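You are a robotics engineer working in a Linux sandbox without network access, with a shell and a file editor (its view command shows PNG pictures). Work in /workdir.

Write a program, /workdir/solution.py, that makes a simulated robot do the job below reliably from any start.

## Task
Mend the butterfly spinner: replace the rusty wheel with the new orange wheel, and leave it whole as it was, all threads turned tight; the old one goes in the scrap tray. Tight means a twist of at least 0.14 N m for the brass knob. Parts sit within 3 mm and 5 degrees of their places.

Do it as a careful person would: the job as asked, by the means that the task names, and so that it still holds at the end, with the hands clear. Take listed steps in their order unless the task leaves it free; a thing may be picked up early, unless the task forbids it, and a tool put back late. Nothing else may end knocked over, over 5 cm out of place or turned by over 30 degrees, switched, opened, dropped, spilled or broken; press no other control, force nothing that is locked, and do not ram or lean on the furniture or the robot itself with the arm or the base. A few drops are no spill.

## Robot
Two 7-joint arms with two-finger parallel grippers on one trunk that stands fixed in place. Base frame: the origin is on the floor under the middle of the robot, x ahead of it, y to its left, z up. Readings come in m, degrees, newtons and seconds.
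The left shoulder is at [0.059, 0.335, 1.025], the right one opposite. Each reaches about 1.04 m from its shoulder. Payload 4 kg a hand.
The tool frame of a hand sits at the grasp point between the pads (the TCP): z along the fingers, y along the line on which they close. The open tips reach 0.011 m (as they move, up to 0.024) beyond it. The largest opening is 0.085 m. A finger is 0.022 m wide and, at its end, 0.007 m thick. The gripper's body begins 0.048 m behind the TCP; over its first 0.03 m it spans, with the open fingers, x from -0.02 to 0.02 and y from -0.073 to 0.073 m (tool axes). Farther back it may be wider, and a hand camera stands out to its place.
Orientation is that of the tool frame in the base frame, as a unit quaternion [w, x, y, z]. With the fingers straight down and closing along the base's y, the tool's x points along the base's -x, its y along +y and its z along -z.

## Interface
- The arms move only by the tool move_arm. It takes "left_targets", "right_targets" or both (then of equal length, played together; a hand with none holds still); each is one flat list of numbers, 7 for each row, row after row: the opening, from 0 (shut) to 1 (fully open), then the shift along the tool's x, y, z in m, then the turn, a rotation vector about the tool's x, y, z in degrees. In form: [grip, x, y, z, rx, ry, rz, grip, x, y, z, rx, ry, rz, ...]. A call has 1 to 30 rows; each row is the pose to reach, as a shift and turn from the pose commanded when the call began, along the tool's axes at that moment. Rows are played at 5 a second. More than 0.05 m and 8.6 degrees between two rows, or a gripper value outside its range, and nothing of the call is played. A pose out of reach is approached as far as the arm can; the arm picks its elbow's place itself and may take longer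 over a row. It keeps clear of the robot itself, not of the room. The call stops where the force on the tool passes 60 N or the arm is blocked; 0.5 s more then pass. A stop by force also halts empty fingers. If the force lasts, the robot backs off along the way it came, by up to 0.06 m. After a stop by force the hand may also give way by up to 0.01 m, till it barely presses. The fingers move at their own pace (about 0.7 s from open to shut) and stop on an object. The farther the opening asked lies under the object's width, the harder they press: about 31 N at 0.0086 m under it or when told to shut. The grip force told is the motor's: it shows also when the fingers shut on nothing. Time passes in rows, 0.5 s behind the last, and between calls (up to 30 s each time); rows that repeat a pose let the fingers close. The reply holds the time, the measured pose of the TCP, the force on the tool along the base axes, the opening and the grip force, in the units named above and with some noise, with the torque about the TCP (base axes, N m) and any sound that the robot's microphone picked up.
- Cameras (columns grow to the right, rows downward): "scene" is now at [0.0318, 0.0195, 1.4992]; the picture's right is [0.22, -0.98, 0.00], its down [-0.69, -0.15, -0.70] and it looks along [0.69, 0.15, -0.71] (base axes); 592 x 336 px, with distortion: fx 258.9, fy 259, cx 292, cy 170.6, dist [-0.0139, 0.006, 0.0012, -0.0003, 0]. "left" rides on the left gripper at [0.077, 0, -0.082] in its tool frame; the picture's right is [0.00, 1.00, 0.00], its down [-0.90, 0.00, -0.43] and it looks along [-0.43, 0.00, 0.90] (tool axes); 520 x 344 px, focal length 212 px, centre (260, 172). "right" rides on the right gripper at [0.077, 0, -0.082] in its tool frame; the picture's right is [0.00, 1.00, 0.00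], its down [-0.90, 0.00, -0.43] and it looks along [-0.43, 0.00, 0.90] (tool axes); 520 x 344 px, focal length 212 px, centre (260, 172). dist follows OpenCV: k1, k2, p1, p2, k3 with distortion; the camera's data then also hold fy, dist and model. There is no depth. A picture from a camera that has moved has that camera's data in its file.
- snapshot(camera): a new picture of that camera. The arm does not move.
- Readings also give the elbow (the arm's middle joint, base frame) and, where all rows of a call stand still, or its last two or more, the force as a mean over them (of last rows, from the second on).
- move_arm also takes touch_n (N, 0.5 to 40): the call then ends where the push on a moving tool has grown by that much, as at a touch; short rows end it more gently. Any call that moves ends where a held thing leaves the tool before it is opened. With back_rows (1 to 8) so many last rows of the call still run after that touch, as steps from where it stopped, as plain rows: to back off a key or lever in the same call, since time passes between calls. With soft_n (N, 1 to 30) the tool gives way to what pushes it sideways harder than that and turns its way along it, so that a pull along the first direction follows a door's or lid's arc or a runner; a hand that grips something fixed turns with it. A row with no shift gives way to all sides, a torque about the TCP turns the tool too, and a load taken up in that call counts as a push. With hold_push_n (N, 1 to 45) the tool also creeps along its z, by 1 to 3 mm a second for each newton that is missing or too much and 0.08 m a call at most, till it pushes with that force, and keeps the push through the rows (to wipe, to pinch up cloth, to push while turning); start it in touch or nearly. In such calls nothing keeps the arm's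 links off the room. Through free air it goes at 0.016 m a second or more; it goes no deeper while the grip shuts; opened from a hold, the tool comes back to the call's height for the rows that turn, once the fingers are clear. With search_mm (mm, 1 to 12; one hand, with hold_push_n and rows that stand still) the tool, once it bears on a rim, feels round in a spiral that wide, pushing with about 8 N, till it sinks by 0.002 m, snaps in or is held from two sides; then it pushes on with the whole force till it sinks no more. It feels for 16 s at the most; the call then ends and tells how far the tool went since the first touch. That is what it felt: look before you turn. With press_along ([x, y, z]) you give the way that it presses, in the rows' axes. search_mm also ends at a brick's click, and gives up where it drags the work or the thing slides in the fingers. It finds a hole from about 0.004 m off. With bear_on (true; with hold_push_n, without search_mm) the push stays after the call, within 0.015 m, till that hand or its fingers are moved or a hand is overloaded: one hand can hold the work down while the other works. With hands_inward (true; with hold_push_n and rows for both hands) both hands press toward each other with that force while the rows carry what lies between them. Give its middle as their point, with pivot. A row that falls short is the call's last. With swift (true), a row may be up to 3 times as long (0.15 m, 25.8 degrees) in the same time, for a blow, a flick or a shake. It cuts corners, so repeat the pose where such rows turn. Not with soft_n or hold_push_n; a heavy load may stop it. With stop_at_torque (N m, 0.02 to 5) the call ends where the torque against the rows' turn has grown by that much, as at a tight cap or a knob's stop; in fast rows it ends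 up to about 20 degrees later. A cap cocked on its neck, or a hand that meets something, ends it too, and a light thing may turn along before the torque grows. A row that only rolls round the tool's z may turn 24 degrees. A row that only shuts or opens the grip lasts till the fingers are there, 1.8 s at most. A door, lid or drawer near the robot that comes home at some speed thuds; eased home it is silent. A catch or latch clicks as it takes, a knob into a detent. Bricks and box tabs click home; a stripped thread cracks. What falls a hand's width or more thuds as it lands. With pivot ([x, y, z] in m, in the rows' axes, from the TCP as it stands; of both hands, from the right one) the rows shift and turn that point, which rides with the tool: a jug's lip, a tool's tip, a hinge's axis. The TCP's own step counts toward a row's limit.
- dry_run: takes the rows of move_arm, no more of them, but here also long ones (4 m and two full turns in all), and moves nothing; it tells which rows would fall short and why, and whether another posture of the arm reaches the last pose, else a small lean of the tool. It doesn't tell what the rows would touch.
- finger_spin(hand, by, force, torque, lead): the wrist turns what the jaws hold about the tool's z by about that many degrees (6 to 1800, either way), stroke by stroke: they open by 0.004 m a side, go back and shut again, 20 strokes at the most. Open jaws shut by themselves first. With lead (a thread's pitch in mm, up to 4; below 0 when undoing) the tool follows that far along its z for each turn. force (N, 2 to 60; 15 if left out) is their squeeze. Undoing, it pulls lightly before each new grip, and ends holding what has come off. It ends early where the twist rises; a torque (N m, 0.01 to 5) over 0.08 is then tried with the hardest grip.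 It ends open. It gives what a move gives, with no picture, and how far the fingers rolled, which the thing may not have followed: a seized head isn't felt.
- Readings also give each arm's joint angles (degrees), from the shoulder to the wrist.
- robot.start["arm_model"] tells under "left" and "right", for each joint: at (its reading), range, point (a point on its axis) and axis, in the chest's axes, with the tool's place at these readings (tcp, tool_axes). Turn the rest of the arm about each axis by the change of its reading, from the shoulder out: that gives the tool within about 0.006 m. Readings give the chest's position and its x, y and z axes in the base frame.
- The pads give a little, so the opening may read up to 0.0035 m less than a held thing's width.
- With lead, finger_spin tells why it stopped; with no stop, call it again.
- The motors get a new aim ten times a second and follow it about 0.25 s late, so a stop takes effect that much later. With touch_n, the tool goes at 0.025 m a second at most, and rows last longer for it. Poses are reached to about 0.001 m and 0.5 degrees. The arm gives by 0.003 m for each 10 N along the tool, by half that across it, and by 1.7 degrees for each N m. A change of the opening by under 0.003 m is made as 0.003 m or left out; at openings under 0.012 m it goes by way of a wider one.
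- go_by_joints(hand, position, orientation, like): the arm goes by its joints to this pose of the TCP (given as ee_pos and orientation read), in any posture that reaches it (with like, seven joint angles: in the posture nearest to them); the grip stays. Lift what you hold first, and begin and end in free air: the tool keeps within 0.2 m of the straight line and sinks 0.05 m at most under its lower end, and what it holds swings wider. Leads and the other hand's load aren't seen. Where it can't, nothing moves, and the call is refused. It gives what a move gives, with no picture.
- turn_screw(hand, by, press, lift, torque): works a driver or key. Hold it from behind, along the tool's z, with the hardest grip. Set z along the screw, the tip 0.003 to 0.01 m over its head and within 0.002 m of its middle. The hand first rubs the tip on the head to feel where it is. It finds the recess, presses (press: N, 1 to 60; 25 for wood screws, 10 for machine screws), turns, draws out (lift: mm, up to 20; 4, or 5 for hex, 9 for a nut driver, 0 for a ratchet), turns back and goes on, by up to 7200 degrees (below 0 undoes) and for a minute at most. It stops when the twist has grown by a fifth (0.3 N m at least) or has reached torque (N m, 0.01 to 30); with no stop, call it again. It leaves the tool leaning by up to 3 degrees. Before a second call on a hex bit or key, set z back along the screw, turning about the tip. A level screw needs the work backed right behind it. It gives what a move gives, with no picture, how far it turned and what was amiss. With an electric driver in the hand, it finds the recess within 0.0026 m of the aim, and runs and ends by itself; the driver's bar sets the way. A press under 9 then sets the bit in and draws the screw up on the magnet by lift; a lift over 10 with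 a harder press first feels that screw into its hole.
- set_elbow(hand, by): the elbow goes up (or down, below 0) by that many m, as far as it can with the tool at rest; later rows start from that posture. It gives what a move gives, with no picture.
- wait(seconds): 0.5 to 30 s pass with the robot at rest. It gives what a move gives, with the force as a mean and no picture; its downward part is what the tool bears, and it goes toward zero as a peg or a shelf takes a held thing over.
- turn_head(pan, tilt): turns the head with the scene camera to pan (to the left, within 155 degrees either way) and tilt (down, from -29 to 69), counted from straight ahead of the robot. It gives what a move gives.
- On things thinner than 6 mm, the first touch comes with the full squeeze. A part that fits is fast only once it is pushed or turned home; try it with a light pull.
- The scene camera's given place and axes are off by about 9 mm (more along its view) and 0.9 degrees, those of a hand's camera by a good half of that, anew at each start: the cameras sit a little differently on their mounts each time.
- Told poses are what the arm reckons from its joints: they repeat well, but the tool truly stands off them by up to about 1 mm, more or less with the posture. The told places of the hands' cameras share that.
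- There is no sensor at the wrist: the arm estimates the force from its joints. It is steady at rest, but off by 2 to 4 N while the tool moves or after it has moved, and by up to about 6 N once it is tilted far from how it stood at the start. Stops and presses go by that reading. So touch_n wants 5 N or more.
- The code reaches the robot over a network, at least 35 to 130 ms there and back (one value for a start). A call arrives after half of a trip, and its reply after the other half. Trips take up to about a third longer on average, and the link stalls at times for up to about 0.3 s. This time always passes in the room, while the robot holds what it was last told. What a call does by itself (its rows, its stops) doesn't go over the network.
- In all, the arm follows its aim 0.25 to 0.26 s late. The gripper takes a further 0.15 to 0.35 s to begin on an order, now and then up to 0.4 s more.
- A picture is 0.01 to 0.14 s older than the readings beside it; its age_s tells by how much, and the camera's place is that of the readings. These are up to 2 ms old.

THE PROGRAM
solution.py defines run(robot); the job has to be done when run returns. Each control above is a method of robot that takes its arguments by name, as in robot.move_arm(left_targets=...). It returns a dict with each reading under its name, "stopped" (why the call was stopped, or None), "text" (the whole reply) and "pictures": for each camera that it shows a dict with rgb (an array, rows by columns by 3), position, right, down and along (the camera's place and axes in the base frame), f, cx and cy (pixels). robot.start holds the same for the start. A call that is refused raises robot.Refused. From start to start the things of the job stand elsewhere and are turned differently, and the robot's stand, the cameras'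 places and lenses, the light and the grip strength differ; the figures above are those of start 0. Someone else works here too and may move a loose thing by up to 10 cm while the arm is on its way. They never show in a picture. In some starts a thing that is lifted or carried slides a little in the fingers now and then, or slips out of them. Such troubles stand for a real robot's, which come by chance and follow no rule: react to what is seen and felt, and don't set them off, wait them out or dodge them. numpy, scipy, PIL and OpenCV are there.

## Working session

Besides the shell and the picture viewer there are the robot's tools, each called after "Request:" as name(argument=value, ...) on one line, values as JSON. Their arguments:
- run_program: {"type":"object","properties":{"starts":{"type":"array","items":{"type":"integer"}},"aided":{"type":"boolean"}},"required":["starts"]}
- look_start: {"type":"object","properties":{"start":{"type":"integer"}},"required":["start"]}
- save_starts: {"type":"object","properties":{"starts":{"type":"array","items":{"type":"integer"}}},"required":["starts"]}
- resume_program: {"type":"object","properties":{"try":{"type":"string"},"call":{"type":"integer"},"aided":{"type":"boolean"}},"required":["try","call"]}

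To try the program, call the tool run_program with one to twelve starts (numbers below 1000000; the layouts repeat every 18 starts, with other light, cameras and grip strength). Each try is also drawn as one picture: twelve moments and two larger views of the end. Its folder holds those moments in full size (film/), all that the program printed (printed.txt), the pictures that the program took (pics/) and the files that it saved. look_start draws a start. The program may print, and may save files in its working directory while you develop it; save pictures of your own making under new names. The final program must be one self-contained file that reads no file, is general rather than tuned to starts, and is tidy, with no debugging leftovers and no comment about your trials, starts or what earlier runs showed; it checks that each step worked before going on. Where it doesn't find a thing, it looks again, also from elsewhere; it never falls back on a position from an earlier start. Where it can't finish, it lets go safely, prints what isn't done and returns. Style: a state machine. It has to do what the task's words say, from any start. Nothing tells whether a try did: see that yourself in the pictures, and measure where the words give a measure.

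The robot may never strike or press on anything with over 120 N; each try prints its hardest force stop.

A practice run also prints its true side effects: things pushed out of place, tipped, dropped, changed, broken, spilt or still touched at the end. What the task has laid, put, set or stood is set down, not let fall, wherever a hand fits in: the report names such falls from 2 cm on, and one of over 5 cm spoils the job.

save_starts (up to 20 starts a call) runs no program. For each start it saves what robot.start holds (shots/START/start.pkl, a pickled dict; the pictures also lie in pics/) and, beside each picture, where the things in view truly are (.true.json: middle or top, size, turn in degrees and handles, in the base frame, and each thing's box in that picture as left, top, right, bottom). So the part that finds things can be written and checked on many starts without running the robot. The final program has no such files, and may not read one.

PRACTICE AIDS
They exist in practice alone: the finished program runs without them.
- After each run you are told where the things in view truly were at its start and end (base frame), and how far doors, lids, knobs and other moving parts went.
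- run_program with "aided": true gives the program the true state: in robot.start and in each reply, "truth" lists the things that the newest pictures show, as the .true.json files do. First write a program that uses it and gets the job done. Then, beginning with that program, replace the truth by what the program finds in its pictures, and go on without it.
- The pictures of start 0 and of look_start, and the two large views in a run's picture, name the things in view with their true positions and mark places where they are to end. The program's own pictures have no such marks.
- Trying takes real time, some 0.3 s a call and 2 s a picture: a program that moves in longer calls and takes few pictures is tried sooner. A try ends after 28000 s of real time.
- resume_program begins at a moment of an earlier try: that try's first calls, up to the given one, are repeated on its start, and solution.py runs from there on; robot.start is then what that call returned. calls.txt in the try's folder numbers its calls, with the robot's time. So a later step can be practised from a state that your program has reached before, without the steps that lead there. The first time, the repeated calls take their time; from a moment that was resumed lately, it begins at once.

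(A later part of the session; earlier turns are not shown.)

View /workdir/tmp/a.png

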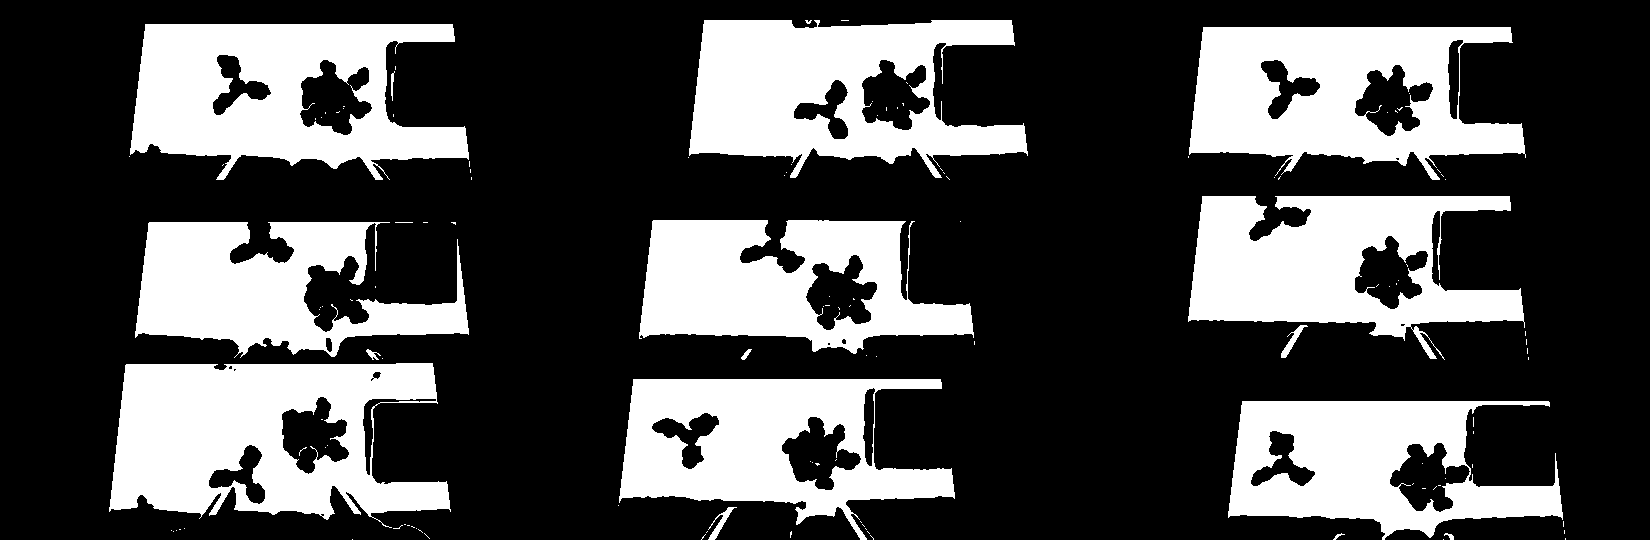

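```bash
cd /workdir && ls dev runs && cat dev/main.py
```

```text
dev:
ba.py
exp9.py
kin.py
lib0.py
lib1.py
main.py
mock.py
show.py
t_cal.py
t_cal2.py
t_cal3.py
t_col.py
t_fing.py
t_fing2.py
t_ik.py
t_map.py
t_num.py
t_prof.py
t_r.py
t_survey.py
t_top.py
t_yaw.py
tail.py
vis.py

runs:
002_start0
004_start0
005_start0
006_start0
007_start20
007_start22
007_start24
007_start25
007_start27
007_start29
007_start30
007_start32
007_start35
008_start43
008_start47
008_start48
008_start50
009_start43
009_start47
009_start48
009_start50
010_start61
010_start65
010_start66
010_start68
"""Mend the butterfly spinner with the left arm.

The knob is unscrewed, beads and wheels are lifted off the rod and parked on the table, the rusty wheel goes into
the tray, and the stack is built up again on the orange wheel. Beads and hubs are held with the hand leaning, so
that the rod passes in front of the palm and the hand camera looks straight down the bore.
Lengths are in m, angles in degrees, and the heights of parts count from the table top.
"""
from dataclasses import dataclass
from enum import Enum, auto

import cv2
import numpy as np
from scipy.optimize import least_squares
from scipy.spatial.transform import Rotation


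@dataclass(frozen=True)
class Part:
    name: str
    tint: str        # colour of its round body
    width: float     # opening of the fingers that hold it
    seat: float      # height of its underside on the rod
    hold: float      # height of the grip over its underside
    radius: float    # of its outline from above
    outline: float   # height of that outline over its underside
    wings: str = ''  # colour of its butterflies

    @property
    def span(self):
        return 0.095 if self.wings else 0.04


KNOB = Part('brass knob', 'brass', 0.0272, 0.135, 0.025, 0.0132, 0.013)
RED = Part('red bead', 'red', 0.0215, 0.120, 0.0025, 0.0109, 0.007)
BLUE = Part('blue wheel', 'brass', 0.0232, 0.096, 0.0105, 0.0117, 0.024, 'blue')
GREEN = Part('green bead', 'green', 0.0287, 0.076, 0.003, 0.0151, 0.010)
RUSTY = Part('rusty wheel', 'warm', 0.0232, 0.052, 0.0105, 0.0117, 0.024, 'warm')
ORANGE = Part('orange wheel', 'brass', 0.0232, 0.052, 0.0105, 0.0117, 0.024, 'warm')
AS_FOUND = (RUSTY, GREEN, BLUE, RED, KNOB)
MENDED = (ORANGE, GREEN, BLUE, RED, KNOB)

# The spinner and the tray
TABLE_GUESS = 0.74
FOOT_RADIUS, FOOT_HEIGHT = 0.0695, 0.015
ROD_TIP, THREAD_START, PITCH = 0.144, 0.141, 0.001
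WIRE_HEIGHT, WING_HEIGHT, WING_RADIUS = 0.009, 0.02, 0.06
TRAY_HALF, TRAY_FLOOR, TRAY_RIM = 0.115, 0.004, 0.025
TIGHT = 0.3

# The robot
SHOULDER = np.array([0.059, 0.335, 1.025])
WRIST_BACK, WRIST_REACH = 0.309, 0.712
FULL_OPENING = 0.085
CAMERA = np.array([0.077, 0.0, -0.082])
OPEN_CORNER, FINGER_THICKNESS = np.array([0.011, 0.0414, 0.008]), 0.008
RIGHT_HAND_ASIDE = np.array([0.40, -0.40, 1.15])

# The way of working
LEAN = 38
STROKE = 300
CARRY_HEIGHT, LOOK_HEIGHT, CLOSE_HEIGHT, SURVEY_HEIGHT = 0.156, 0.32, 0.175, 0.45
SURVEY_PLACES = ((0.55, 0.2), (0.55, 0.5), (0.55, -0.05))
MOST_SETBACKS, MOST_STEPS = 20, 150

UP = np.array([0.0, 0.0, 1.0])
CELL = 0.003
GRID = np.moveaxis(np.mgrid[0.3:1.15:CELL, -0.65:1.0:CELL], 0, -1)

# Each tint: a measure of colour that is zero on grey, and the share of the brightness from which it is certain
TINTS = {
    'red': (lambda r, g, b: np.minimum(r - g, r - 2 * g + b), 0.3),
    'green': (lambda r, g, b: g - np.maximum(r, b), 0.2),
    'blue': (lambda r, g, b: b - np.maximum(r, g), 0.12),
    'brass': (lambda r, g, b: np.minimum(r, g) - b - np.abs(r - g), 0.1),
    'warm': (lambda r, g, b: r - g, 0.13),
    'wire': (lambda r, g, b: 0.2 + r - b, None),
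    'dark': (lambda r, g, b: 2 - np.minimum(np.minimum(r, g), b), None),
}


class Setback(Exception):
    """A step did not work."""


# ---------------------------------------------------------------- geometry

def unit(angle):
    angle = np.radians(angle)
    return np.stack([np.cos(angle), np.sin(angle)], -1)


def at(xy, z):
    xy = np.asarray(xy, float)[..., :2]
    return np.concatenate([xy, np.full(xy.shape[:-1] + (1,), z)], -1)


def distance(a, b):
    return np.linalg.norm(np.subtract(a, b), axis=-1)


def wrap(angle, period=360):
    return (angle + period / 2) % period - period / 2


def tool_turn(heading, lean):
    """Fingers down and leaning toward the heading, with the camera on the far side."""
    return Rotation.from_euler('xyz', [180, -lean, heading], degrees=True)


def heading_of(turn):
    x, y, _ = turn.apply([0, 1, 0])
    return np.degrees(np.arctan2(x, -y))


def easy_heading(xy):
    """A heading that suits the arm: away from its shoulder, with the wrist a little bent."""
    away = np.asarray(xy) - SHOULDER[:2]
    return np.degrees(np.arctan2(away[..., 1], away[..., 0])) + 10


def finger_length(width):
    """How far the tips reach beyond the TCP at an opening."""
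    return np.sqrt(0.05715 ** 2 - (width / 2 - 0.0051) ** 2) - 0.0327


def hold_point(part):
    """The middle of a held part's underside, in the tool frame."""
    if part is KNOB:
        return np.array([0, 0, part.hold])
    low_corner = np.array([-0.011, 0, finger_length(part.width)])
    return low_corner + tool_turn(0, LEAN).inv().apply([0.001, 0, -part.hold])


def hold_pose(part, xy, z, heading):
    """The pose that holds a part upright with its underside at this place."""
    turn = tool_turn(heading, 0 if part is KNOB else LEAN)
    return at(xy, z) - turn.apply(hold_point(part)), turn


def look_pose(xy, z, heading, lean=LEAN):
    """The pose that puts the hand camera at this place."""
    turn = tool_turn(heading, lean)
    return at(xy, z) - turn.apply(CAMERA), turn


def reach_left(part, xy, z, heading):
    """How much farther the arm could stretch while it holds a part at this place."""
    back = np.radians(0 if part is KNOB else LEAN)
    wrist = at(xy - WRIST_BACK * np.sin(back) * unit(heading), z + 0.03 + WRIST_BACK * np.cos(back))
    return WRIST_REACH - distance(wrist, SHOULDER)


def hand_gap(part, xy, heading, rod):
    """How far the rod is from the hand that holds a part at this place, seen from above."""
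    way = unit(heading)
    along = np.clip(np.sum((rod - xy) * way, -1), *((-0.02, 0.07) if part is KNOB else (-0.12, 0)))
    return distance(xy + along[..., None] * way, rod)


# ---------------------------------------------------------------- seeing

def sample(image, pixels):
    return cv2.remap(image, pixels.astype(np.float32), None, cv2.INTER_LINEAR)


def blur(image, sigma):
    return cv2.GaussianBlur(image.astype(np.float32), (0, 0), sigma)


def steepest_falls(image, pixels, normals, reach):
    """Where the image falls most steeply along each normal, in pixels, and by how much."""
    offsets = np.arange(-reach - 0.75, reach + 0.8, 0.25)
    profile = sample(image, pixels[:, None] + offsets[:, None] * normals[:, None])
    fall = cv2.GaussianBlur(profile[:, :-6] - profile[:, 6:], (9, 1), 1.5)
    best = fall.argmax(1)
    inner = np.clip(best, 1, fall.shape[1] - 2)
    a, b, c = (fall[np.arange(len(fall)), inner + k] for k in (-1, 0, 1))
    shift = offsets[inner + 3] + 0.25 * np.clip((c - a) / (2 * (2 * b - a - c) + 1e-9), -1, 1)
    return shift, np.where(best == inner, np.maximum(b, 0), 0)


@dataclass
class Circle:
    middle: np.ndarray
    radius: float
    seen: float          # share of the outline that was found
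    pixels: np.ndarray


class View:
    """A picture and its camera. Colours are scaled so that the table is a neutral grey."""

    def __init__(self, picture, mount, table, white=None):
        self.picture, self.table = picture, table
        self.remount(mount)
        self.white = self.table_colour() if white is None else white
        self.rgb = picture['rgb'].astype(np.float32) / self.white

    def remount(self, mount):
        """Corrects the told camera by a shift and a turn in its own axes."""
        told = Rotation.from_matrix(np.array([self.picture[k] for k in ('right', 'down', 'along')]).T)
        self.position = self.picture['position'] + told.apply(mount[:3])
        self.axes = (told * Rotation.from_rotvec(mount[3:])).as_matrix()

    def project(self, points):
        lens = self.picture
        local = (points - self.position) @ self.axes
        x, y = (np.clip(local[..., k] / np.maximum(local[..., 2], 1e-3), -3, 3) for k in (0, 1))
        k1, k2, p1, p2, k3 = lens.get('dist', np.zeros(5))
        rr = x * x + y * y
        gain = 1 + rr * (k1 + rr * (k2 + rr * k3))
        u = x * gain + 2 * p1 * x * y + p2 * (rr + 2 * x * x)
        v = y * gain + 2 * p2 * x * y + p1 * (rr + 2 * y * y)
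        return np.stack([lens['cx'] - 0.5 + lens['f'] * u, lens['cy'] - 0.5 + lens.get('fy', lens['f']) * v], -1)

    def pixels(self, xy, height):
        return self.project(at(xy, self.table + height))

    def places(self, pixels, height):
        """Where the rays of these pixels meet a level plane."""
        lens = self.picture
        matrix = np.array([[lens['f'], 0, lens['cx'] - 0.5], [0, lens.get('fy', lens['f']), lens['cy'] - 0.5],
                           [0, 0, 1]])
        rays = at(cv2.undistortPoints(pixels.reshape(-1, 1, 2), matrix, lens.get('dist'))[:, 0], 1) @ self.axes.T
        return self.position[:2] + rays[:, :2] * (self.table + height - self.position[2]) / rays[:, 2:]

    def level(self, image, xy, height):
        """The image's values at places of a level plane."""
        return sample(image, self.pixels(xy, height))

    def table_colour(self):
        """The commonest bright colour within the arm's reach."""
        near = GRID[(GRID[..., 0] > 0.5) & (distance(GRID, SHOULDER[:2]) < 0.85)][None, ::3]
        colours = self.level(blur(self.picture['rgb'], 2), near, 0)[0] + 1
        colours = colours[colours.sum(1) > 0.7 * np.percentile(colours.sum(1), 80)]
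        chroma = np.log(colours[:, [0, 2]] / colours[:, [1]])
        counts, xs, ys = np.histogram2d(*chroma.T, bins=150, range=[[-0.75, 0.75]] * 2)
        i, j = np.unravel_index(blur(counts, 1.5).argmax(), counts.shape)
        return np.median(colours[np.abs(chroma - [xs[i], ys[j]] - 0.005).max(1) < 0.03], 0)

    def tint(self, name):
        return np.maximum(TINTS[name][0](*np.moveaxis(self.rgb, -1, 0)), 0)

    def mask(self, name):
        return np.clip(2 * self.tint(name) / (self.rgb.sum(-1) + 0.3) / TINTS[name][1] - 1, 0, 1)

    def shades(self, height):
        """Brightness, green over red and blue over green on the grid."""
        r, g, b = np.moveaxis(self.level(blur(self.rgb, 1.5), GRID, height), -1, 0)
        light = (r + g + b) / 3
        return light, (g - r) / (light + 1e-3), (b - g) / (light + 1e-3)

    def bare_table(self):
        light, green, blue = self.shades(0)
        return (light > 0.35) & (np.abs(blur(green, 1.5)) < 0.03) & (np.abs(blur(blue, 1.5)) < 0.032)

    def circle(self, tint, guess, height, radius, reach, line=None, sized=False):
        """Fits a level round outline near guess; with line, its middle stays on that line through guess."""
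        image = self.tint(tint)
        pixel = distance(at(guess, self.table + height), self.position) / self.picture['f']
        around = unit(np.arange(0, 360, 4))
        ways = np.eye(2) if line is None else np.array([line])
        steps = np.arange(-reach, reach + pixel / 2, pixel)
        middles = guess + np.stack(np.meshgrid(*[steps] * len(ways)), -1).reshape(-1, len(ways)) @ ways
        inside, outside = (self.level(image, middles[:, None] + (radius + side * pixel) * around, height)
                           for side in (-1.5, 1.5))
        middle = middles[np.sqrt(np.maximum(inside - outside, 0)).sum(1).argmax()]
        design = np.c_[around @ ways.T, np.full(len(around), 0.0 if sized else 1.0)]
        for span in (2.5, 2, 1.5):
            rim = self.pixels(middle + radius * around, height)
            outward = self.pixels(middle + (radius + pixel) * around, height) - rim
            shift, strength = steepest_falls(image, rim, outward, span)
            weight = np.minimum(strength / (np.percentile(strength, 75) + 1e-6), 1) * (strength > 0.03)
            change = np.zeros(design.shape[1])
            for scale in (2, 1, 0.6, 0.6):
                w = (weight / (1 + ((shift - design @ change) / scale) ** 2)) ** 2
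                change = np.linalg.solve(design.T @ (design * w[:, None]) + 0.01 * np.eye(len(change)),
                                         design.T @ (w * shift))
            middle, radius = middle + pixel * change[:-1] @ ways, radius + pixel * change[-1]
        good = (np.abs(shift - design @ change) < 0.7) & (weight > 0.25)
        return Circle(middle, radius, good.mean(), (rim + shift[:, None] * outward)[good])

    def foot(self, guess, reach=0.006):
        """The middle of the spinner's foot, or None."""
        found = self.circle('dark', guess, FOOT_HEIGHT, FOOT_RADIUS, reach, sized=True)
        inside = self.level(self.rgb, found.middle + 0.9 * FOOT_RADIUS * unit(np.arange(0, 360, 5))[None], FOOT_HEIGHT)
        return found.middle if found.seen > 0.2 and np.median(inside.min(-1)) < 0.6 else None

    def body(self, part, guess, bottom, reach, line=None):
        """The middle of an upright part's round body, or None."""
        found = self.circle(part.tint, guess, bottom + part.outline, part.radius, reach, line)
        plain = found.seen > (0.6 if line is None else 0.25) and abs(found.radius / part.radius - 1) < 0.13
        return found.middle if plain else None

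    def finger_corner(self, pose, side, reach):
        """The pixel of a fully open finger's front corner, and the share of its edges that was found."""
        def pixel(points):
            return self.project(pose[0] + pose[1].apply((OPEN_CORNER + points) * [1, side, 1]))

        edges = (([0, 0.0015, 0], [0, 0.0065, 0]), ([-0.002, 0, 0], [-0.018, 0, 0]),
                 ([0, FINGER_THICKNESS, -0.002], [0, FINGER_THICKNESS, -0.009]))
        points, normals = [], []
        for ends in edges:
            line = pixel(np.linspace(*ends, 10))
            normal = (line[-1] - line[0])[::-1] * [1, -1] / distance(line[-1], line[0])
            points.append(line)
            normals.append(np.tile(normal * np.sign(normal @ (line[0] - pixel([0, 0.002, -0.01]))), (10, 1)))
        points, normals = np.vstack(points), np.vstack(normals)
        image = self.tint('dark')
        shifts = np.mgrid[-reach:reach + 1, -reach:reach + 1].reshape(2, -1).T
        inside, outside = (sample(image, shifts[:, None] + points + step * normals) for step in (-1.2, 1.2))
        shift = shifts[np.sqrt(np.maximum(inside - outside, 0)).sum(1).argmax()]
        offset, strength = steepest_falls(image, points + shift, normals, 2)
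        found = strength > 0.05
        fit = least_squares(lambda d: (normals @ d - offset) * found, np.zeros(2), loss='cauchy', f_scale=0.3)
        return pixel(np.zeros(3)) + shift + fit.x, np.mean(found & (np.abs(fit.fun) < 0.7))

    def calibrate(self, pose, guess):
        """From over the whole spinner: the camera's mount, the rod's place and the table's height, or None."""
< truncated lines 373-706 >
..., 25), bottom, 1.0)
        if found is None:
            raise Setback(f'the {part.name} is nowhere to be seen')
        self.places[part] = found
        return found

    def parking_place(self, part):
        """The free place with the most room for the part and the hand, near the spinner where there are several."""
        room = cv2.distanceTransform(self.free.astype(np.uint8), cv2.DIST_L2, 5) * CELL
        headings = easy_heading(GRID)
        margins = [room - part.span - 0.01, hand_gap(part, GRID, headings, self.rod) - 0.18,
                   reach_left(part, GRID, self.table + CARRY_HEIGHT, headings), distance(GRID, SHOULDER[:2]) - 0.47]
        taken = {other: place for other, place in self.places.items() if other is not part}
        if not part.wings and BLUE in self.stack:
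            taken[BLUE] = self.parking_place(BLUE)
        margins += [distance(GRID, place) - part.span - other.span for other, place in taken.items()]
        score = np.minimum(np.min(margins, 0), 0.02) - 0.02 * distance(GRID, self.rod)
        return GRID.reshape(-1, 2)[score.argmax()]

    def headings(self, part, xy, yaw):
        """The hand's heading for taking a part from the table, and the one that then suits it at the rod."""
        turns = np.arange(-60, 61)
        picks = easy_heading(xy) + turns
        rod_turns = np.zeros(len(turns))
        if part in self.yaws:
            rod_turns = wrap(self.yaws[part] - yaw + picks - easy_heading(self.rod), 120)
        squeeze = np.maximum(0.18 - hand_gap(part, xy, picks, self.rod), 0)
        stretch = np.maximum(-reach_left(part, xy, self.table + CARRY_HEIGHT, picks), 0)
        best = np.argmin((turns / 35) ** 2 + (rod_turns / 30) ** 2 + (squeeze / 0.02) ** 2 + (stretch / 0.005) ** 2)
        return picks[best], easy_heading(self.rod) + np.clip(rod_turns[best], -35, 35)

    def thread_holds(self):
        """Tries the held knob with a light pull."""
        before = self.arm.pose[0][2]
        self.arm.go((at(self.arm.aim[0], before + 0.003), self.arm.aim[1]))
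        self.check()
        holds = self.arm.pose[0][2] < before + 0.0015
        if holds:
            self.arm.go(self.arm.raised(-0.003))
        return holds

    def wind(self, way):
        """Rolls the wrist back for a full stroke the given way."""
        self.roll(-way * STROKE / 2 - self.arm.wrist_roll, opening=0 if self.held else KNOB.width + 0.013)

    # ------------------------------------------------------------ states

    def survey(self):
        """Clears the right hand away and finds the spinner, the new wheel and the tray."""
        Arm(self.robot, 'right').go((RIGHT_HAND_ASIDE, tool_turn(180, 0))) if self.view is None else None
        place, turn = self.arm.aim
        roll = wrap(heading_of(turn) + self.arm.wrist_roll) - self.arm.wrist_roll
        if abs(roll) > 90:
            shift = turn.inv().apply(look_pose(SURVEY_PLACES[0], self.table + SURVEY_HEIGHT, 0, 25)[0] - place)
            self.arm.play([row(FULL_OPENING, shift * k / 12, (0, 0, roll * k / 12)) for k in range(1, 13)], swift=True)
        near = distance(GRID, SHOULDER[:2]) < 0.95
        self.rod = wheel = self.tray = None
        for place in SURVEY_PLACES:
            view = self.look_from(place, SURVEY_HEIGHT, 0, 25)
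            if self.rod is None:
                self.rod = view.find_wheel(BLUE, BLUE.seat, near)
            if self.tray is None:
                self.tray = view.find_tray(near)
            if wheel is None and self.rod is not None:
                wheel = view.find_wheel(ORANGE, 0, near & (distance(GRID, self.rod) > 0.12))
            if wheel is not None and self.tray is not None:
                self.places[ORANGE] = wheel
                return State.GAUGE
        raise Setback('the spinner, the new wheel and the tray were not all found')

    def gauge(self):
        """Measures the spinner, the way its wheels stand, and the camera's mount."""
        for turn in (0, 0, 15, -15):
            aimed = self.rod
            view = self.look_from(aimed, LOOK_HEIGHT, easy_heading(aimed) + turn)
            found = view.calibrate(self.arm.pose, aimed)
            if found is None:
                continue
            self.rod = found[1]
            if distance(view.position[:2], self.rod) < 0.012:
                self.mount, _, self.table = found
                self.yaws = {ORANGE: view.wheel_yaw(RUSTY, self.rod, RUSTY.seat),
                             BLUE: view.wheel_yaw(BLUE, self.rod, BLUE.seat)}
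                return State.UNSCREW
        raise Setback('the spinner could not be measured')

    def inspect(self):
        """Looks down the rod, checks what is on it, and picks the next step."""
        for reach in (0.006, 0.03, 0.12, 0.006):
            view = self.look_from(self.rod, LOOK_HEIGHT, easy_heading(self.rod))
            found = view.foot(self.rod, reach)
            self.rod = self.rod if found is None else found
            if found is not None and distance(view.position[:2], found) < 0.015:
                break
        else:
            raise Setback('the foot of the spinner is not to be seen')
        slipped, self.slipped = self.slipped, None
        if slipped and view.on_rod(slipped, self.rod):
            del self.places[slipped]
            self.stack.append(slipped)
        if self.stack and not view.on_rod(self.stack[-1], self.rod):
            part = self.stack.pop()
            self.places[part] = self.rod
            raise Setback(f'the {part.name} is not on the rod')
        self.yaw_errors = {part: wrap(yaw - view.wheel_yaw(part, self.rod, part.seat), 120)
                           for part, yaw in self.yaws.items() if part in self.stack}
        return self.next_step()

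    def next_step(self):
        for part, proper in zip(self.stack, MENDED):
            on_top = part is self.stack[-1]
            askew = abs(self.yaw_errors.get(part, 0)) > (2 if on_top else 4.5)
            if askew and on_top:
                return State.ALIGN
            if askew or part is not proper:
                return State.UNSCREW if KNOB in self.stack else State.TAKE
        if not self.scrapped or len(self.stack) < len(MENDED):
            self.wanted = MENDED[len(self.stack)] if self.scrapped else RUSTY
            return State.FETCH
        return State.DONE if self.tight else State.UNSCREW

    def unscrew(self):
        """Undoes the knob stroke by stroke till it follows a pull."""
        self.tight = False
        heading = easy_heading(self.rod) - 10
        self.move(hold_pose(KNOB, self.rod, self.table + KNOB.seat + 0.002, heading), opening=FULL_OPENING)
        for stroke in range(1, 12):
            self.wind(-1)
            self.arm.set_fingers(0)
            if abs(self.arm.width - KNOB.width) > 0.003:
                raise Setback('the fingers did not close on the knob')
            self.roll(-STROKE, advance=-PITCH * STROKE / 360)
            if not self.thread_holds():
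                break
        else:
            raise Setback('the knob does not come off')
        self.held = self.stack.pop()
        self.thread_length = max(self.thread_length, (stroke - 1) * STROKE)
        self.move(self.arm.raised(0.008))
        self.roll(-self.arm.wrist_roll)
        return State.PARK

    def take(self):
        """Lifts the top part off the rod."""
        part, heading = self.stack[-1], easy_heading(self.rod)
        self.grasp_on_rod(part, heading)
        self.stack.pop()
        self.move(self.arm.raised(CARRY_HEIGHT - part.seat), stride=0.02)
        return State.SCRAP if part is RUSTY else State.PARK

    def park(self):
        """Sets the held part down on a free place of the table."""
        place = self.parking_place(self.held)
        self.set_down(place, 0, easy_heading(place))
        return State.INSPECT

    def scrap(self):
        """Sets the rusty wheel down in the middle of the tray."""
        for _ in range(3):
            aimed = self.tray
            self.carry(aimed - 0.05 * unit(easy_heading(aimed)), easy_heading(aimed))
            found = self.look().find_tray(distance(GRID, aimed) < 0.2)
            if found is not None:
                self.tray = found
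                if distance(found, aimed) < 0.03:
                    break
        else:
            raise Setback('the tray is not to be seen')
        place = self.set_down(self.tray, TRAY_FLOOR, easy_heading(self.tray))
        found = self.view.find_tray(distance(GRID, self.tray) < 0.2)
        self.tray = self.tray if found is None else found
        self.scrapped = distance(place, self.tray) < 0.04
        return State.INSPECT

    def fetch(self):
        """Finds the wanted part on the table and takes it."""
        part = self.wanted
        rough = self.locate(part)
        yaw = 0
        if part.wings:
            hub = self.view.body(part, rough, 0, 0.012)
            rough = rough if hub is None else hub
            yaw = self.view.wheel_yaw(part, rough, 0)
        heading, self.rod_heading = self.headings(part, rough, yaw)
        self.move(look_pose(rough, self.table + CLOSE_HEIGHT, heading), opening=part.width + 0.02)
        middle = self.look().body(part, rough, 0, 0.01)
        if middle is None:
            raise Setback(f'the {part.name} does not stand where it was seen')
        self.move(hold_pose(part, middle, self.table + 0.028, heading), opening=part.width + 0.016)
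        self.grasp(part, middle, 0, heading)
        del self.places[part]
        return State.SCRAP if part is RUSTY else State.SCREW if part is KNOB else State.THREAD

    def thread(self):
        """Lines the held part's bore up with the rod and lowers it to its seat."""
        part, heading = self.held, self.rod_heading
        self.carry(self.rod, heading)
        for nudge in ((0, 0), (0, 0), (0.0008, 0), (-0.0008, 0), (0, 0.0008), (0, -0.0008)):
            view = self.look()
            expected, height = self.underside()
            middle = view.body(part, expected, height, 0.008, unit(heading))
            rod = view.foot(self.rod)
            if middle is None or rod is None or distance(middle, expected) > 0.004:
                break
            self.rod = rod
            aim = rod + expected - middle + Rotation.from_euler('z', heading, degrees=True).apply(at(nudge, 0))[:2]
            over = hold_pose(part, aim, self.table + ROD_TIP + 0.006, heading)
            self.feel(over, hold_pose(part, aim, self.table + part.seat - 0.003, heading), force=7)
            if self.underside()[1] < part.seat + 0.009:
                self.release()
                self.stack.append(part)
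                self.leave_rod()
                return State.INSPECT
            self.move(self.arm.raised(CARRY_HEIGHT - self.underside()[1]), stride=0.02)
        raise Setback(f'the {part.name} does not go on the rod')

    def align(self):
        """Turns the top wheel on the rod to the way that it stood."""
        part = self.stack[-1]
        error, heading = np.clip(self.yaw_errors[part], -50, 50), easy_heading(self.rod)
        self.grasp_on_rod(part, heading - error / 2)
        self.stack.pop()
        self.move(*(hold_pose(part, self.rod, self.table + part.seat + 0.002, heading + side * error / 2)
                    for side in (-1, 1)))
        self.feel(self.arm.raised(-0.003))
        self.release()
        self.stack.append(part)
        self.leave_rod()
        return State.INSPECT

    def screw(self):
        """Sets the knob on the rod's tip and runs it most of the way down the thread."""
        self.carry(self.rod, easy_heading(self.rod) - 10)
        rod = self.look().foot(self.rod)
        if rod is None:
            raise Setback('the foot of the spinner is not where it was')
        self.wind(1)
        place, turn = self.arm.aim
        self.feel((at(self.rod, place[2] - 0.006), turn), (at(self.rod, self.table + THREAD_START + KNOB.hold - 0.004), turn))
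        if self.underside()[1] > THREAD_START + 0.0017:
            self.arm.play([row(0)] * 5, hold_push_n=8, search_mm=4)
            self.check()
        self.arm.roll(STROKE, advance=0.001 + PITCH * STROKE / 360, stop_at_torque=0.4)
        self.check()
        if self.arm.stopped or not self.thread_holds():
            raise Setback('the thread of the knob did not catch')
        self.release()
        self.stack.append(KNOB)
        self.turned = STROKE
        while self.turned <= self.thread_length - 2 * STROKE and not self.arm.stopped:
            self.wind(1)
            before = self.arm.wrist_roll
            self.arm.roll(STROKE, advance=PITCH * STROKE / 360, opening=0, stop_at_torque=0.4)
            self.turned += self.arm.wrist_roll - before if self.arm.stopped else STROKE
        self.roll(-self.arm.wrist_roll, opening=KNOB.width + 0.013)
        return State.TIGHTEN

    def tighten(self):
        """Turns the knob home till it twice bears the torque."""
        home = 0
        for _ in range(6):
            reply = self.robot.finger_spin(hand='left', by=720, force=20, torque=TIGHT, lead=1000 * PITCH)
            self.arm.read(reply)
            self.arm.restart()
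            self.turned += reply['fingers rolled']
            home = home + 1 if 'rose to the torque' in (reply['stopped'] or '') else 0
            if home and abs(reply['fingers rolled']) < 10:
                break
        else:
            raise Setback('the knob does not get tight')
        self.tight = self.turned > self.thread_length - 400
        self.arm.set_fingers(FULL_OPENING)
        self.roll(-self.arm.wrist_roll)
        return State.INSPECT

    def recover(self):
        """Gets the hand free and empty after a setback."""
        if not self.yaws:
            return State.SURVEY
        if self.held:
            return State.PARK
        self.arm.set_fingers(max(self.arm.opening, self.arm.width + 0.016) if self.arm.opening == 0 else self.arm.opening)
        rise = self.table + CARRY_HEIGHT + 0.025 - self.arm.aim[0][2]
        if rise > 0:
            self.arm.go(self.arm.raised(rise), stride=0.03)
        return State.INSPECT

    def finish(self):
        """Leaves the hand empty and clear of everything, and tells how the job stands."""
        for step in (self.park if self.held else None, self.recover if self.yaws else None, self.withdraw):
            try:
                if step:
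                    step()
            except (Setback, self.robot.Refused) as trouble:
                print(f'While clearing away: {trouble}')
        undone = [f'the {part.name} is not on the rod' for part in MENDED if part not in self.stack]
        undone += ['the rusty wheel is not in the tray'] * (not self.scrapped)
        undone += ['the knob is not tight'] * (not self.tight)
        print('Not done: ' + '; '.join(undone) + '.' if undone else 'The spinner is mended.')

    def withdraw(self):
        self.move(look_pose(SURVEY_PLACES[0], self.table + SURVEY_HEIGHT, 0, 25))


def run(robot):
    Mender(robot).run()
```

```bash
cd /workdir && cat dev/tail.py && cat dev/t_survey.py && cat dev/show.py && cat dev/mock.py
```

```text
# ---- practice logging ----
import sys, pickle
_run = run
def run(robot):
    out = open('log.txt', 'w', buffering=1); views = []; last = {}
    def log(*a): print(*a, file=out)
    def rr(x, k=1, n=1): return np.round(np.array(x) * k, n).tolist()
    class Proxy:
        def __getattr__(s, name):
            f = getattr(robot, name)
            if name in ('start', 'Refused'): return f
            def g(**kw):
                rep = f(**kw); s.n = s.__dict__.get('n', 0) + 1
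                if name == 'snapshot':
                    T = {t['name']: t for t in rep.get('truth', [])}
                    views.append(dict(tag=f'{s.n}', state=last.get('state'), pic=rep['pictures'][kw['camera']], p=M.arm.pose[0], R=M.arm.pose[1].as_matrix(), w=M.arm.width, truth=T, held=M.held and M.held.name, mount=M.mount, table=M.table, rod=M.rod, white=M.white))
                    pickle.dump(views, open('views.pkl', 'wb'))
                    ch = []
                    for n, t in T.items():
                        key = (tuple(t.get('centre', ())), t.get('yaw'), t.get('tilt'))
                        if last.get(n) != key: ch.append(f"{n.split()[-2]}{n.split()[-1][0]} {rr(key[0], 1000, 0)} {key[1]} {key[2]}".replace('.0', '')); last[n] = key
                    log(f'{s.n:4d}        pic', '; '.join(ch))
                else:
                    ex = [l for l in rep['text'].split('\n') if not l.startswith(('left_', 'right_', 'chest', 'head pan', 'time:', 'left joints allow', 'right joints allow', 'stopped'))]
                    o = {k: v for k, v in kw.items() if 'targets' not in k}
                    log(f"{s.n:4d} {rep['time']:6.1f} {name[:6]} p", rr(rep['left_ee_pos'], 1000), 'F', rep['left_wrist_force'], 'w', round(rep['left_width'] * 1000, 1), 'j', rr(rep['left_joint angles'], 1, 0).__repr__().replace('.0', ''), o or '', (rep['stopped'] or '')[:130], [e[:170] for e in ex] or '')
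                return rep
            return g
    M = Mender(Proxy())
    def spy(cls, name, show):
        f = getattr(cls, name)
        def g(s, *a, **k):
            r = f(s, *a, **k); log('            =', name, show(r, *a)); return r
        setattr(cls, name, g)
    mm = lambda r, *a: (a[0].name if a and hasattr(a[0], 'name') else '', None if r is None else rr(r, 1000))
    for n in ('foot', 'body', 'find_wheel', 'find_small', 'find_tray'): spy(View, n, mm)
    spy(View, 'wheel_yaw', lambda r, p, *a: (p.name, round(float(r), 1)))
    spy(View, 'calibrate', lambda r, *a: r and (rr(r[0][:3], 1000), rr(np.degrees(r[0][3:]), 1, 2), rr(r[1], 1000), rr(r[2], 1000)))
    spy(Mender, 'headings', lambda r, *a: rr(r))
    for st in State:
        if st is not State.DONE:
            def wrapst(st=st, f=getattr(M, st.name.lower())):
                last['state'] = st.name; log('##', st.name, M.held and M.held.name or '')
                try: return f()
                except Exception as e: log('!!', repr(e)); raise
            setattr(M, st.name.lower(), wrapst)
    M.run()
import sys; sys.path.insert(0,'/workdir/dev')
import pickle,numpy as np,glob,time
from main import *
from lib1 import tool_R
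print(np.abs(tool_turn(20,38).as_matrix()-tool_R(20,38)).max(),heading_of(tool_turn(20,38)),heading_of(tool_turn(170,0)),hold_pose(RED,[0,0],0,0)[0])
def hub(t,off):
    a=np.radians(t['yaw']); return np.array(t['centre'][:2])-np.array([[np.cos(a),-np.sin(a)],[np.sin(a),np.cos(a)]])@off
near=distance(GRID,SHOULDER[:2])<0.95; ims=[]
e=lambda a,b:None if a is None else np.round((a-b[:2])*1e3).tolist()
for r in sorted(glob.glob('runs/007_*')):
    v=pickle.load(open(f'{r}/views.pkl','rb')); d=v[0]; T={}
    for x in v: T.update(x['truth'])
    t0=time.time(); V=View(d['pic'],np.zeros(6),0.74); rod=V.find_wheel(BLUE,BLUE.seat,near); tray=V.find_tray(near); w=V.find_wheel(ORANGE,0,near&(distance(GRID,rod)>0.12))
    print(r,V.white.round(),e(rod,np.array(T['cast iron spinner foot']['centre'])),e(tray,np.array(T['scrap tray']['centre'])),e(w,hub(T['new orange wheel'],[0.0165,-0.002])),round(time.time()-t0,1),end=' ')
    ims.append((V.bare_table()*255).astype(np.uint8)[40:220][::-1,::-1])
    d=[d for d in v if d['tag']=='w_high'][0]; W=View(d['pic'],np.zeros(6),0.74,V.white); w=W.find_wheel(ORANGE,0,near&(distance(GRID,rod)>0.12)); h=w if w is None else W.body(ORANGE,w,0,0.012)
    print(None if h is None else (e(w,h),round(wrap(W.wheel_yaw(ORANGE,h,0)-T['new orange wheel']['yaw'],120),1)))
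cv2.imwrite('tmp/a.png',np.vstack([np.hstack(ims[k:k+3]) for k in range(0,9,3)]))
for r in sorted(glob.glob('runs/010_*')):
    v=pickle.load(open(f'{r}/views.pkl','rb')); d=[d for d in v if d['tag']=='axis'][0]; T=d['truth']
    c=np.array(T['cast iron spinner foot']['centre'][:2])
    V=View(d['pic'],np.zeros(6),0.74); m,rod,z=V.calibrate((d['p'],Rotation.from_matrix(d['R'])),c+0.01)
    print(r,np.round(m[:3]*1e3,1),np.round((rod-c)*1e3,2),round(z*1e3,2),[round(wrap(V.wheel_yaw(p,rod,p.seat)-T[p.name]['yaw'],120),1) for p in (BLUE,RUSTY)],[V.wing_moment(p,rod,p.seat)[0].round(2) for p in (BLUE,RUSTY)],[V.on_rod(p,rod) for p in AS_FOUND],np.round((V.foot(c+0.003)-rod)*1e3,2))
import sys,pickle,cv2,numpy as np
# usage: show.py run out scale crop(x0,y0,x1,y1|all) cols tags...
run,out,sc,crop,cols=sys.argv[1:6]; sc=float(sc); cols=int(cols)
v=pickle.load(open(f'/workdir/runs/{run}/views.pkl','rb'))
tags=sys.argv[6:] or [d['tag'] for d in v]
ims=[]
for t in tags:
    for d in v:
        if d['tag']==t:
            im=d['pic']['rgb'][:,:,::-1]
            if crop!='all':
                x0,y0,x1,y1=map(int,crop.split(',')); im=im[y0:y1,x0:x1]
            if d['pic']['down'][0]>0 and d['pic']['down'][2]>0: im=im[::-1,::-1]
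            im=cv2.resize(np.ascontiguousarray(im),None,fx=sc,fy=sc,interpolation=cv2.INTER_CUBIC)
            cv2.putText(im,t,(5,20),0,0.6,(0,0,255),2); ims.append(im)
while len(ims)%cols: ims.append(ims[0]*0)
cv2.imwrite(f'/workdir/tmp/{out}.png',np.vstack([np.hstack(ims[k:k+cols]) for k in range(0,len(ims),cols)]))
"""kinematic stand-in that only checks the row limits"""
import sys,pickle,json,numpy as np,os
from scipy.spatial.transform import Rotation as Rot
sys.path.insert(0,'/workdir/dev'); import kin
class Refused(Exception): pass
class Mock:
    Refused=Refused
    def __init__(s,i):
        s.start,T=kin.load(i); s.T=list(T.values()); s.start['truth']=s.T; s.st=dict(s.start); s.t=0
        for t in s.T: t.setdefault('foot_top_z',[0.9,0.9])
    def rep(s):
        r=dict(s.st); r.update(time=s.t,stopped=None,text='',truth=s.T); return r
    def snapshot(s,camera): return s.rep()
    def finger_spin(s,**k): return s.rep()
    def wait(s,**k): return s.rep()
    def move_arm(s,left_targets=None,right_targets=None,swift=False,**k):
        for h,tg in (('left',left_targets),('right',right_targets)):
            if tg is None: continue
            rows=np.array(tg).reshape(-1,7); assert 1<=len(rows)<=30,len(rows)
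            last=np.zeros(7)
            for i,r in enumerate(rows):
                assert 0<=r[0]<=1
                d=np.linalg.norm(r[1:4]-last[1:4]); rv=(Rot.from_rotvec(last[4:],degrees=True).inv()*Rot.from_rotvec(r[4:],degrees=True)).as_rotvec(degrees=True); a=np.linalg.norm(rv)
                ok=(d<=0.05 and a<=8.6) or (swift and d<=0.15 and a<=25.8) or (d<=0.0007 and a<=24 and np.abs(rv[:2]).max()<0.01)
                assert ok,(i,d,rv); last=r
            q=s.st[h+'_orientation']; R=Rot.from_quat([*q[1:],q[0]])
            s.st[h+'_ee_pos']=np.round(np.array(s.st[h+'_ee_pos'])+R.apply(last[1:4]),4).tolist()
            q=(R*Rot.from_rotvec(last[4:],degrees=True)).as_quat(); s.st[h+'_orientation']=[q[3],*q[:3]]
            s.st[h+'_width']=last[0]*0.085
        s.t+=0.5+0.2*len(rows); return s.rep()
if __name__=='__main__':
    sys.path.insert(0,'/workdir'); import solution
    os.chdir('/workdir/tmp'); solution.pickle=type('P',(),{'dump':staticmethod(lambda *a:None)})
    for i in sys.argv[1:]: m=Mock(int(i)); solution.run(m); print(i,m.t)
```

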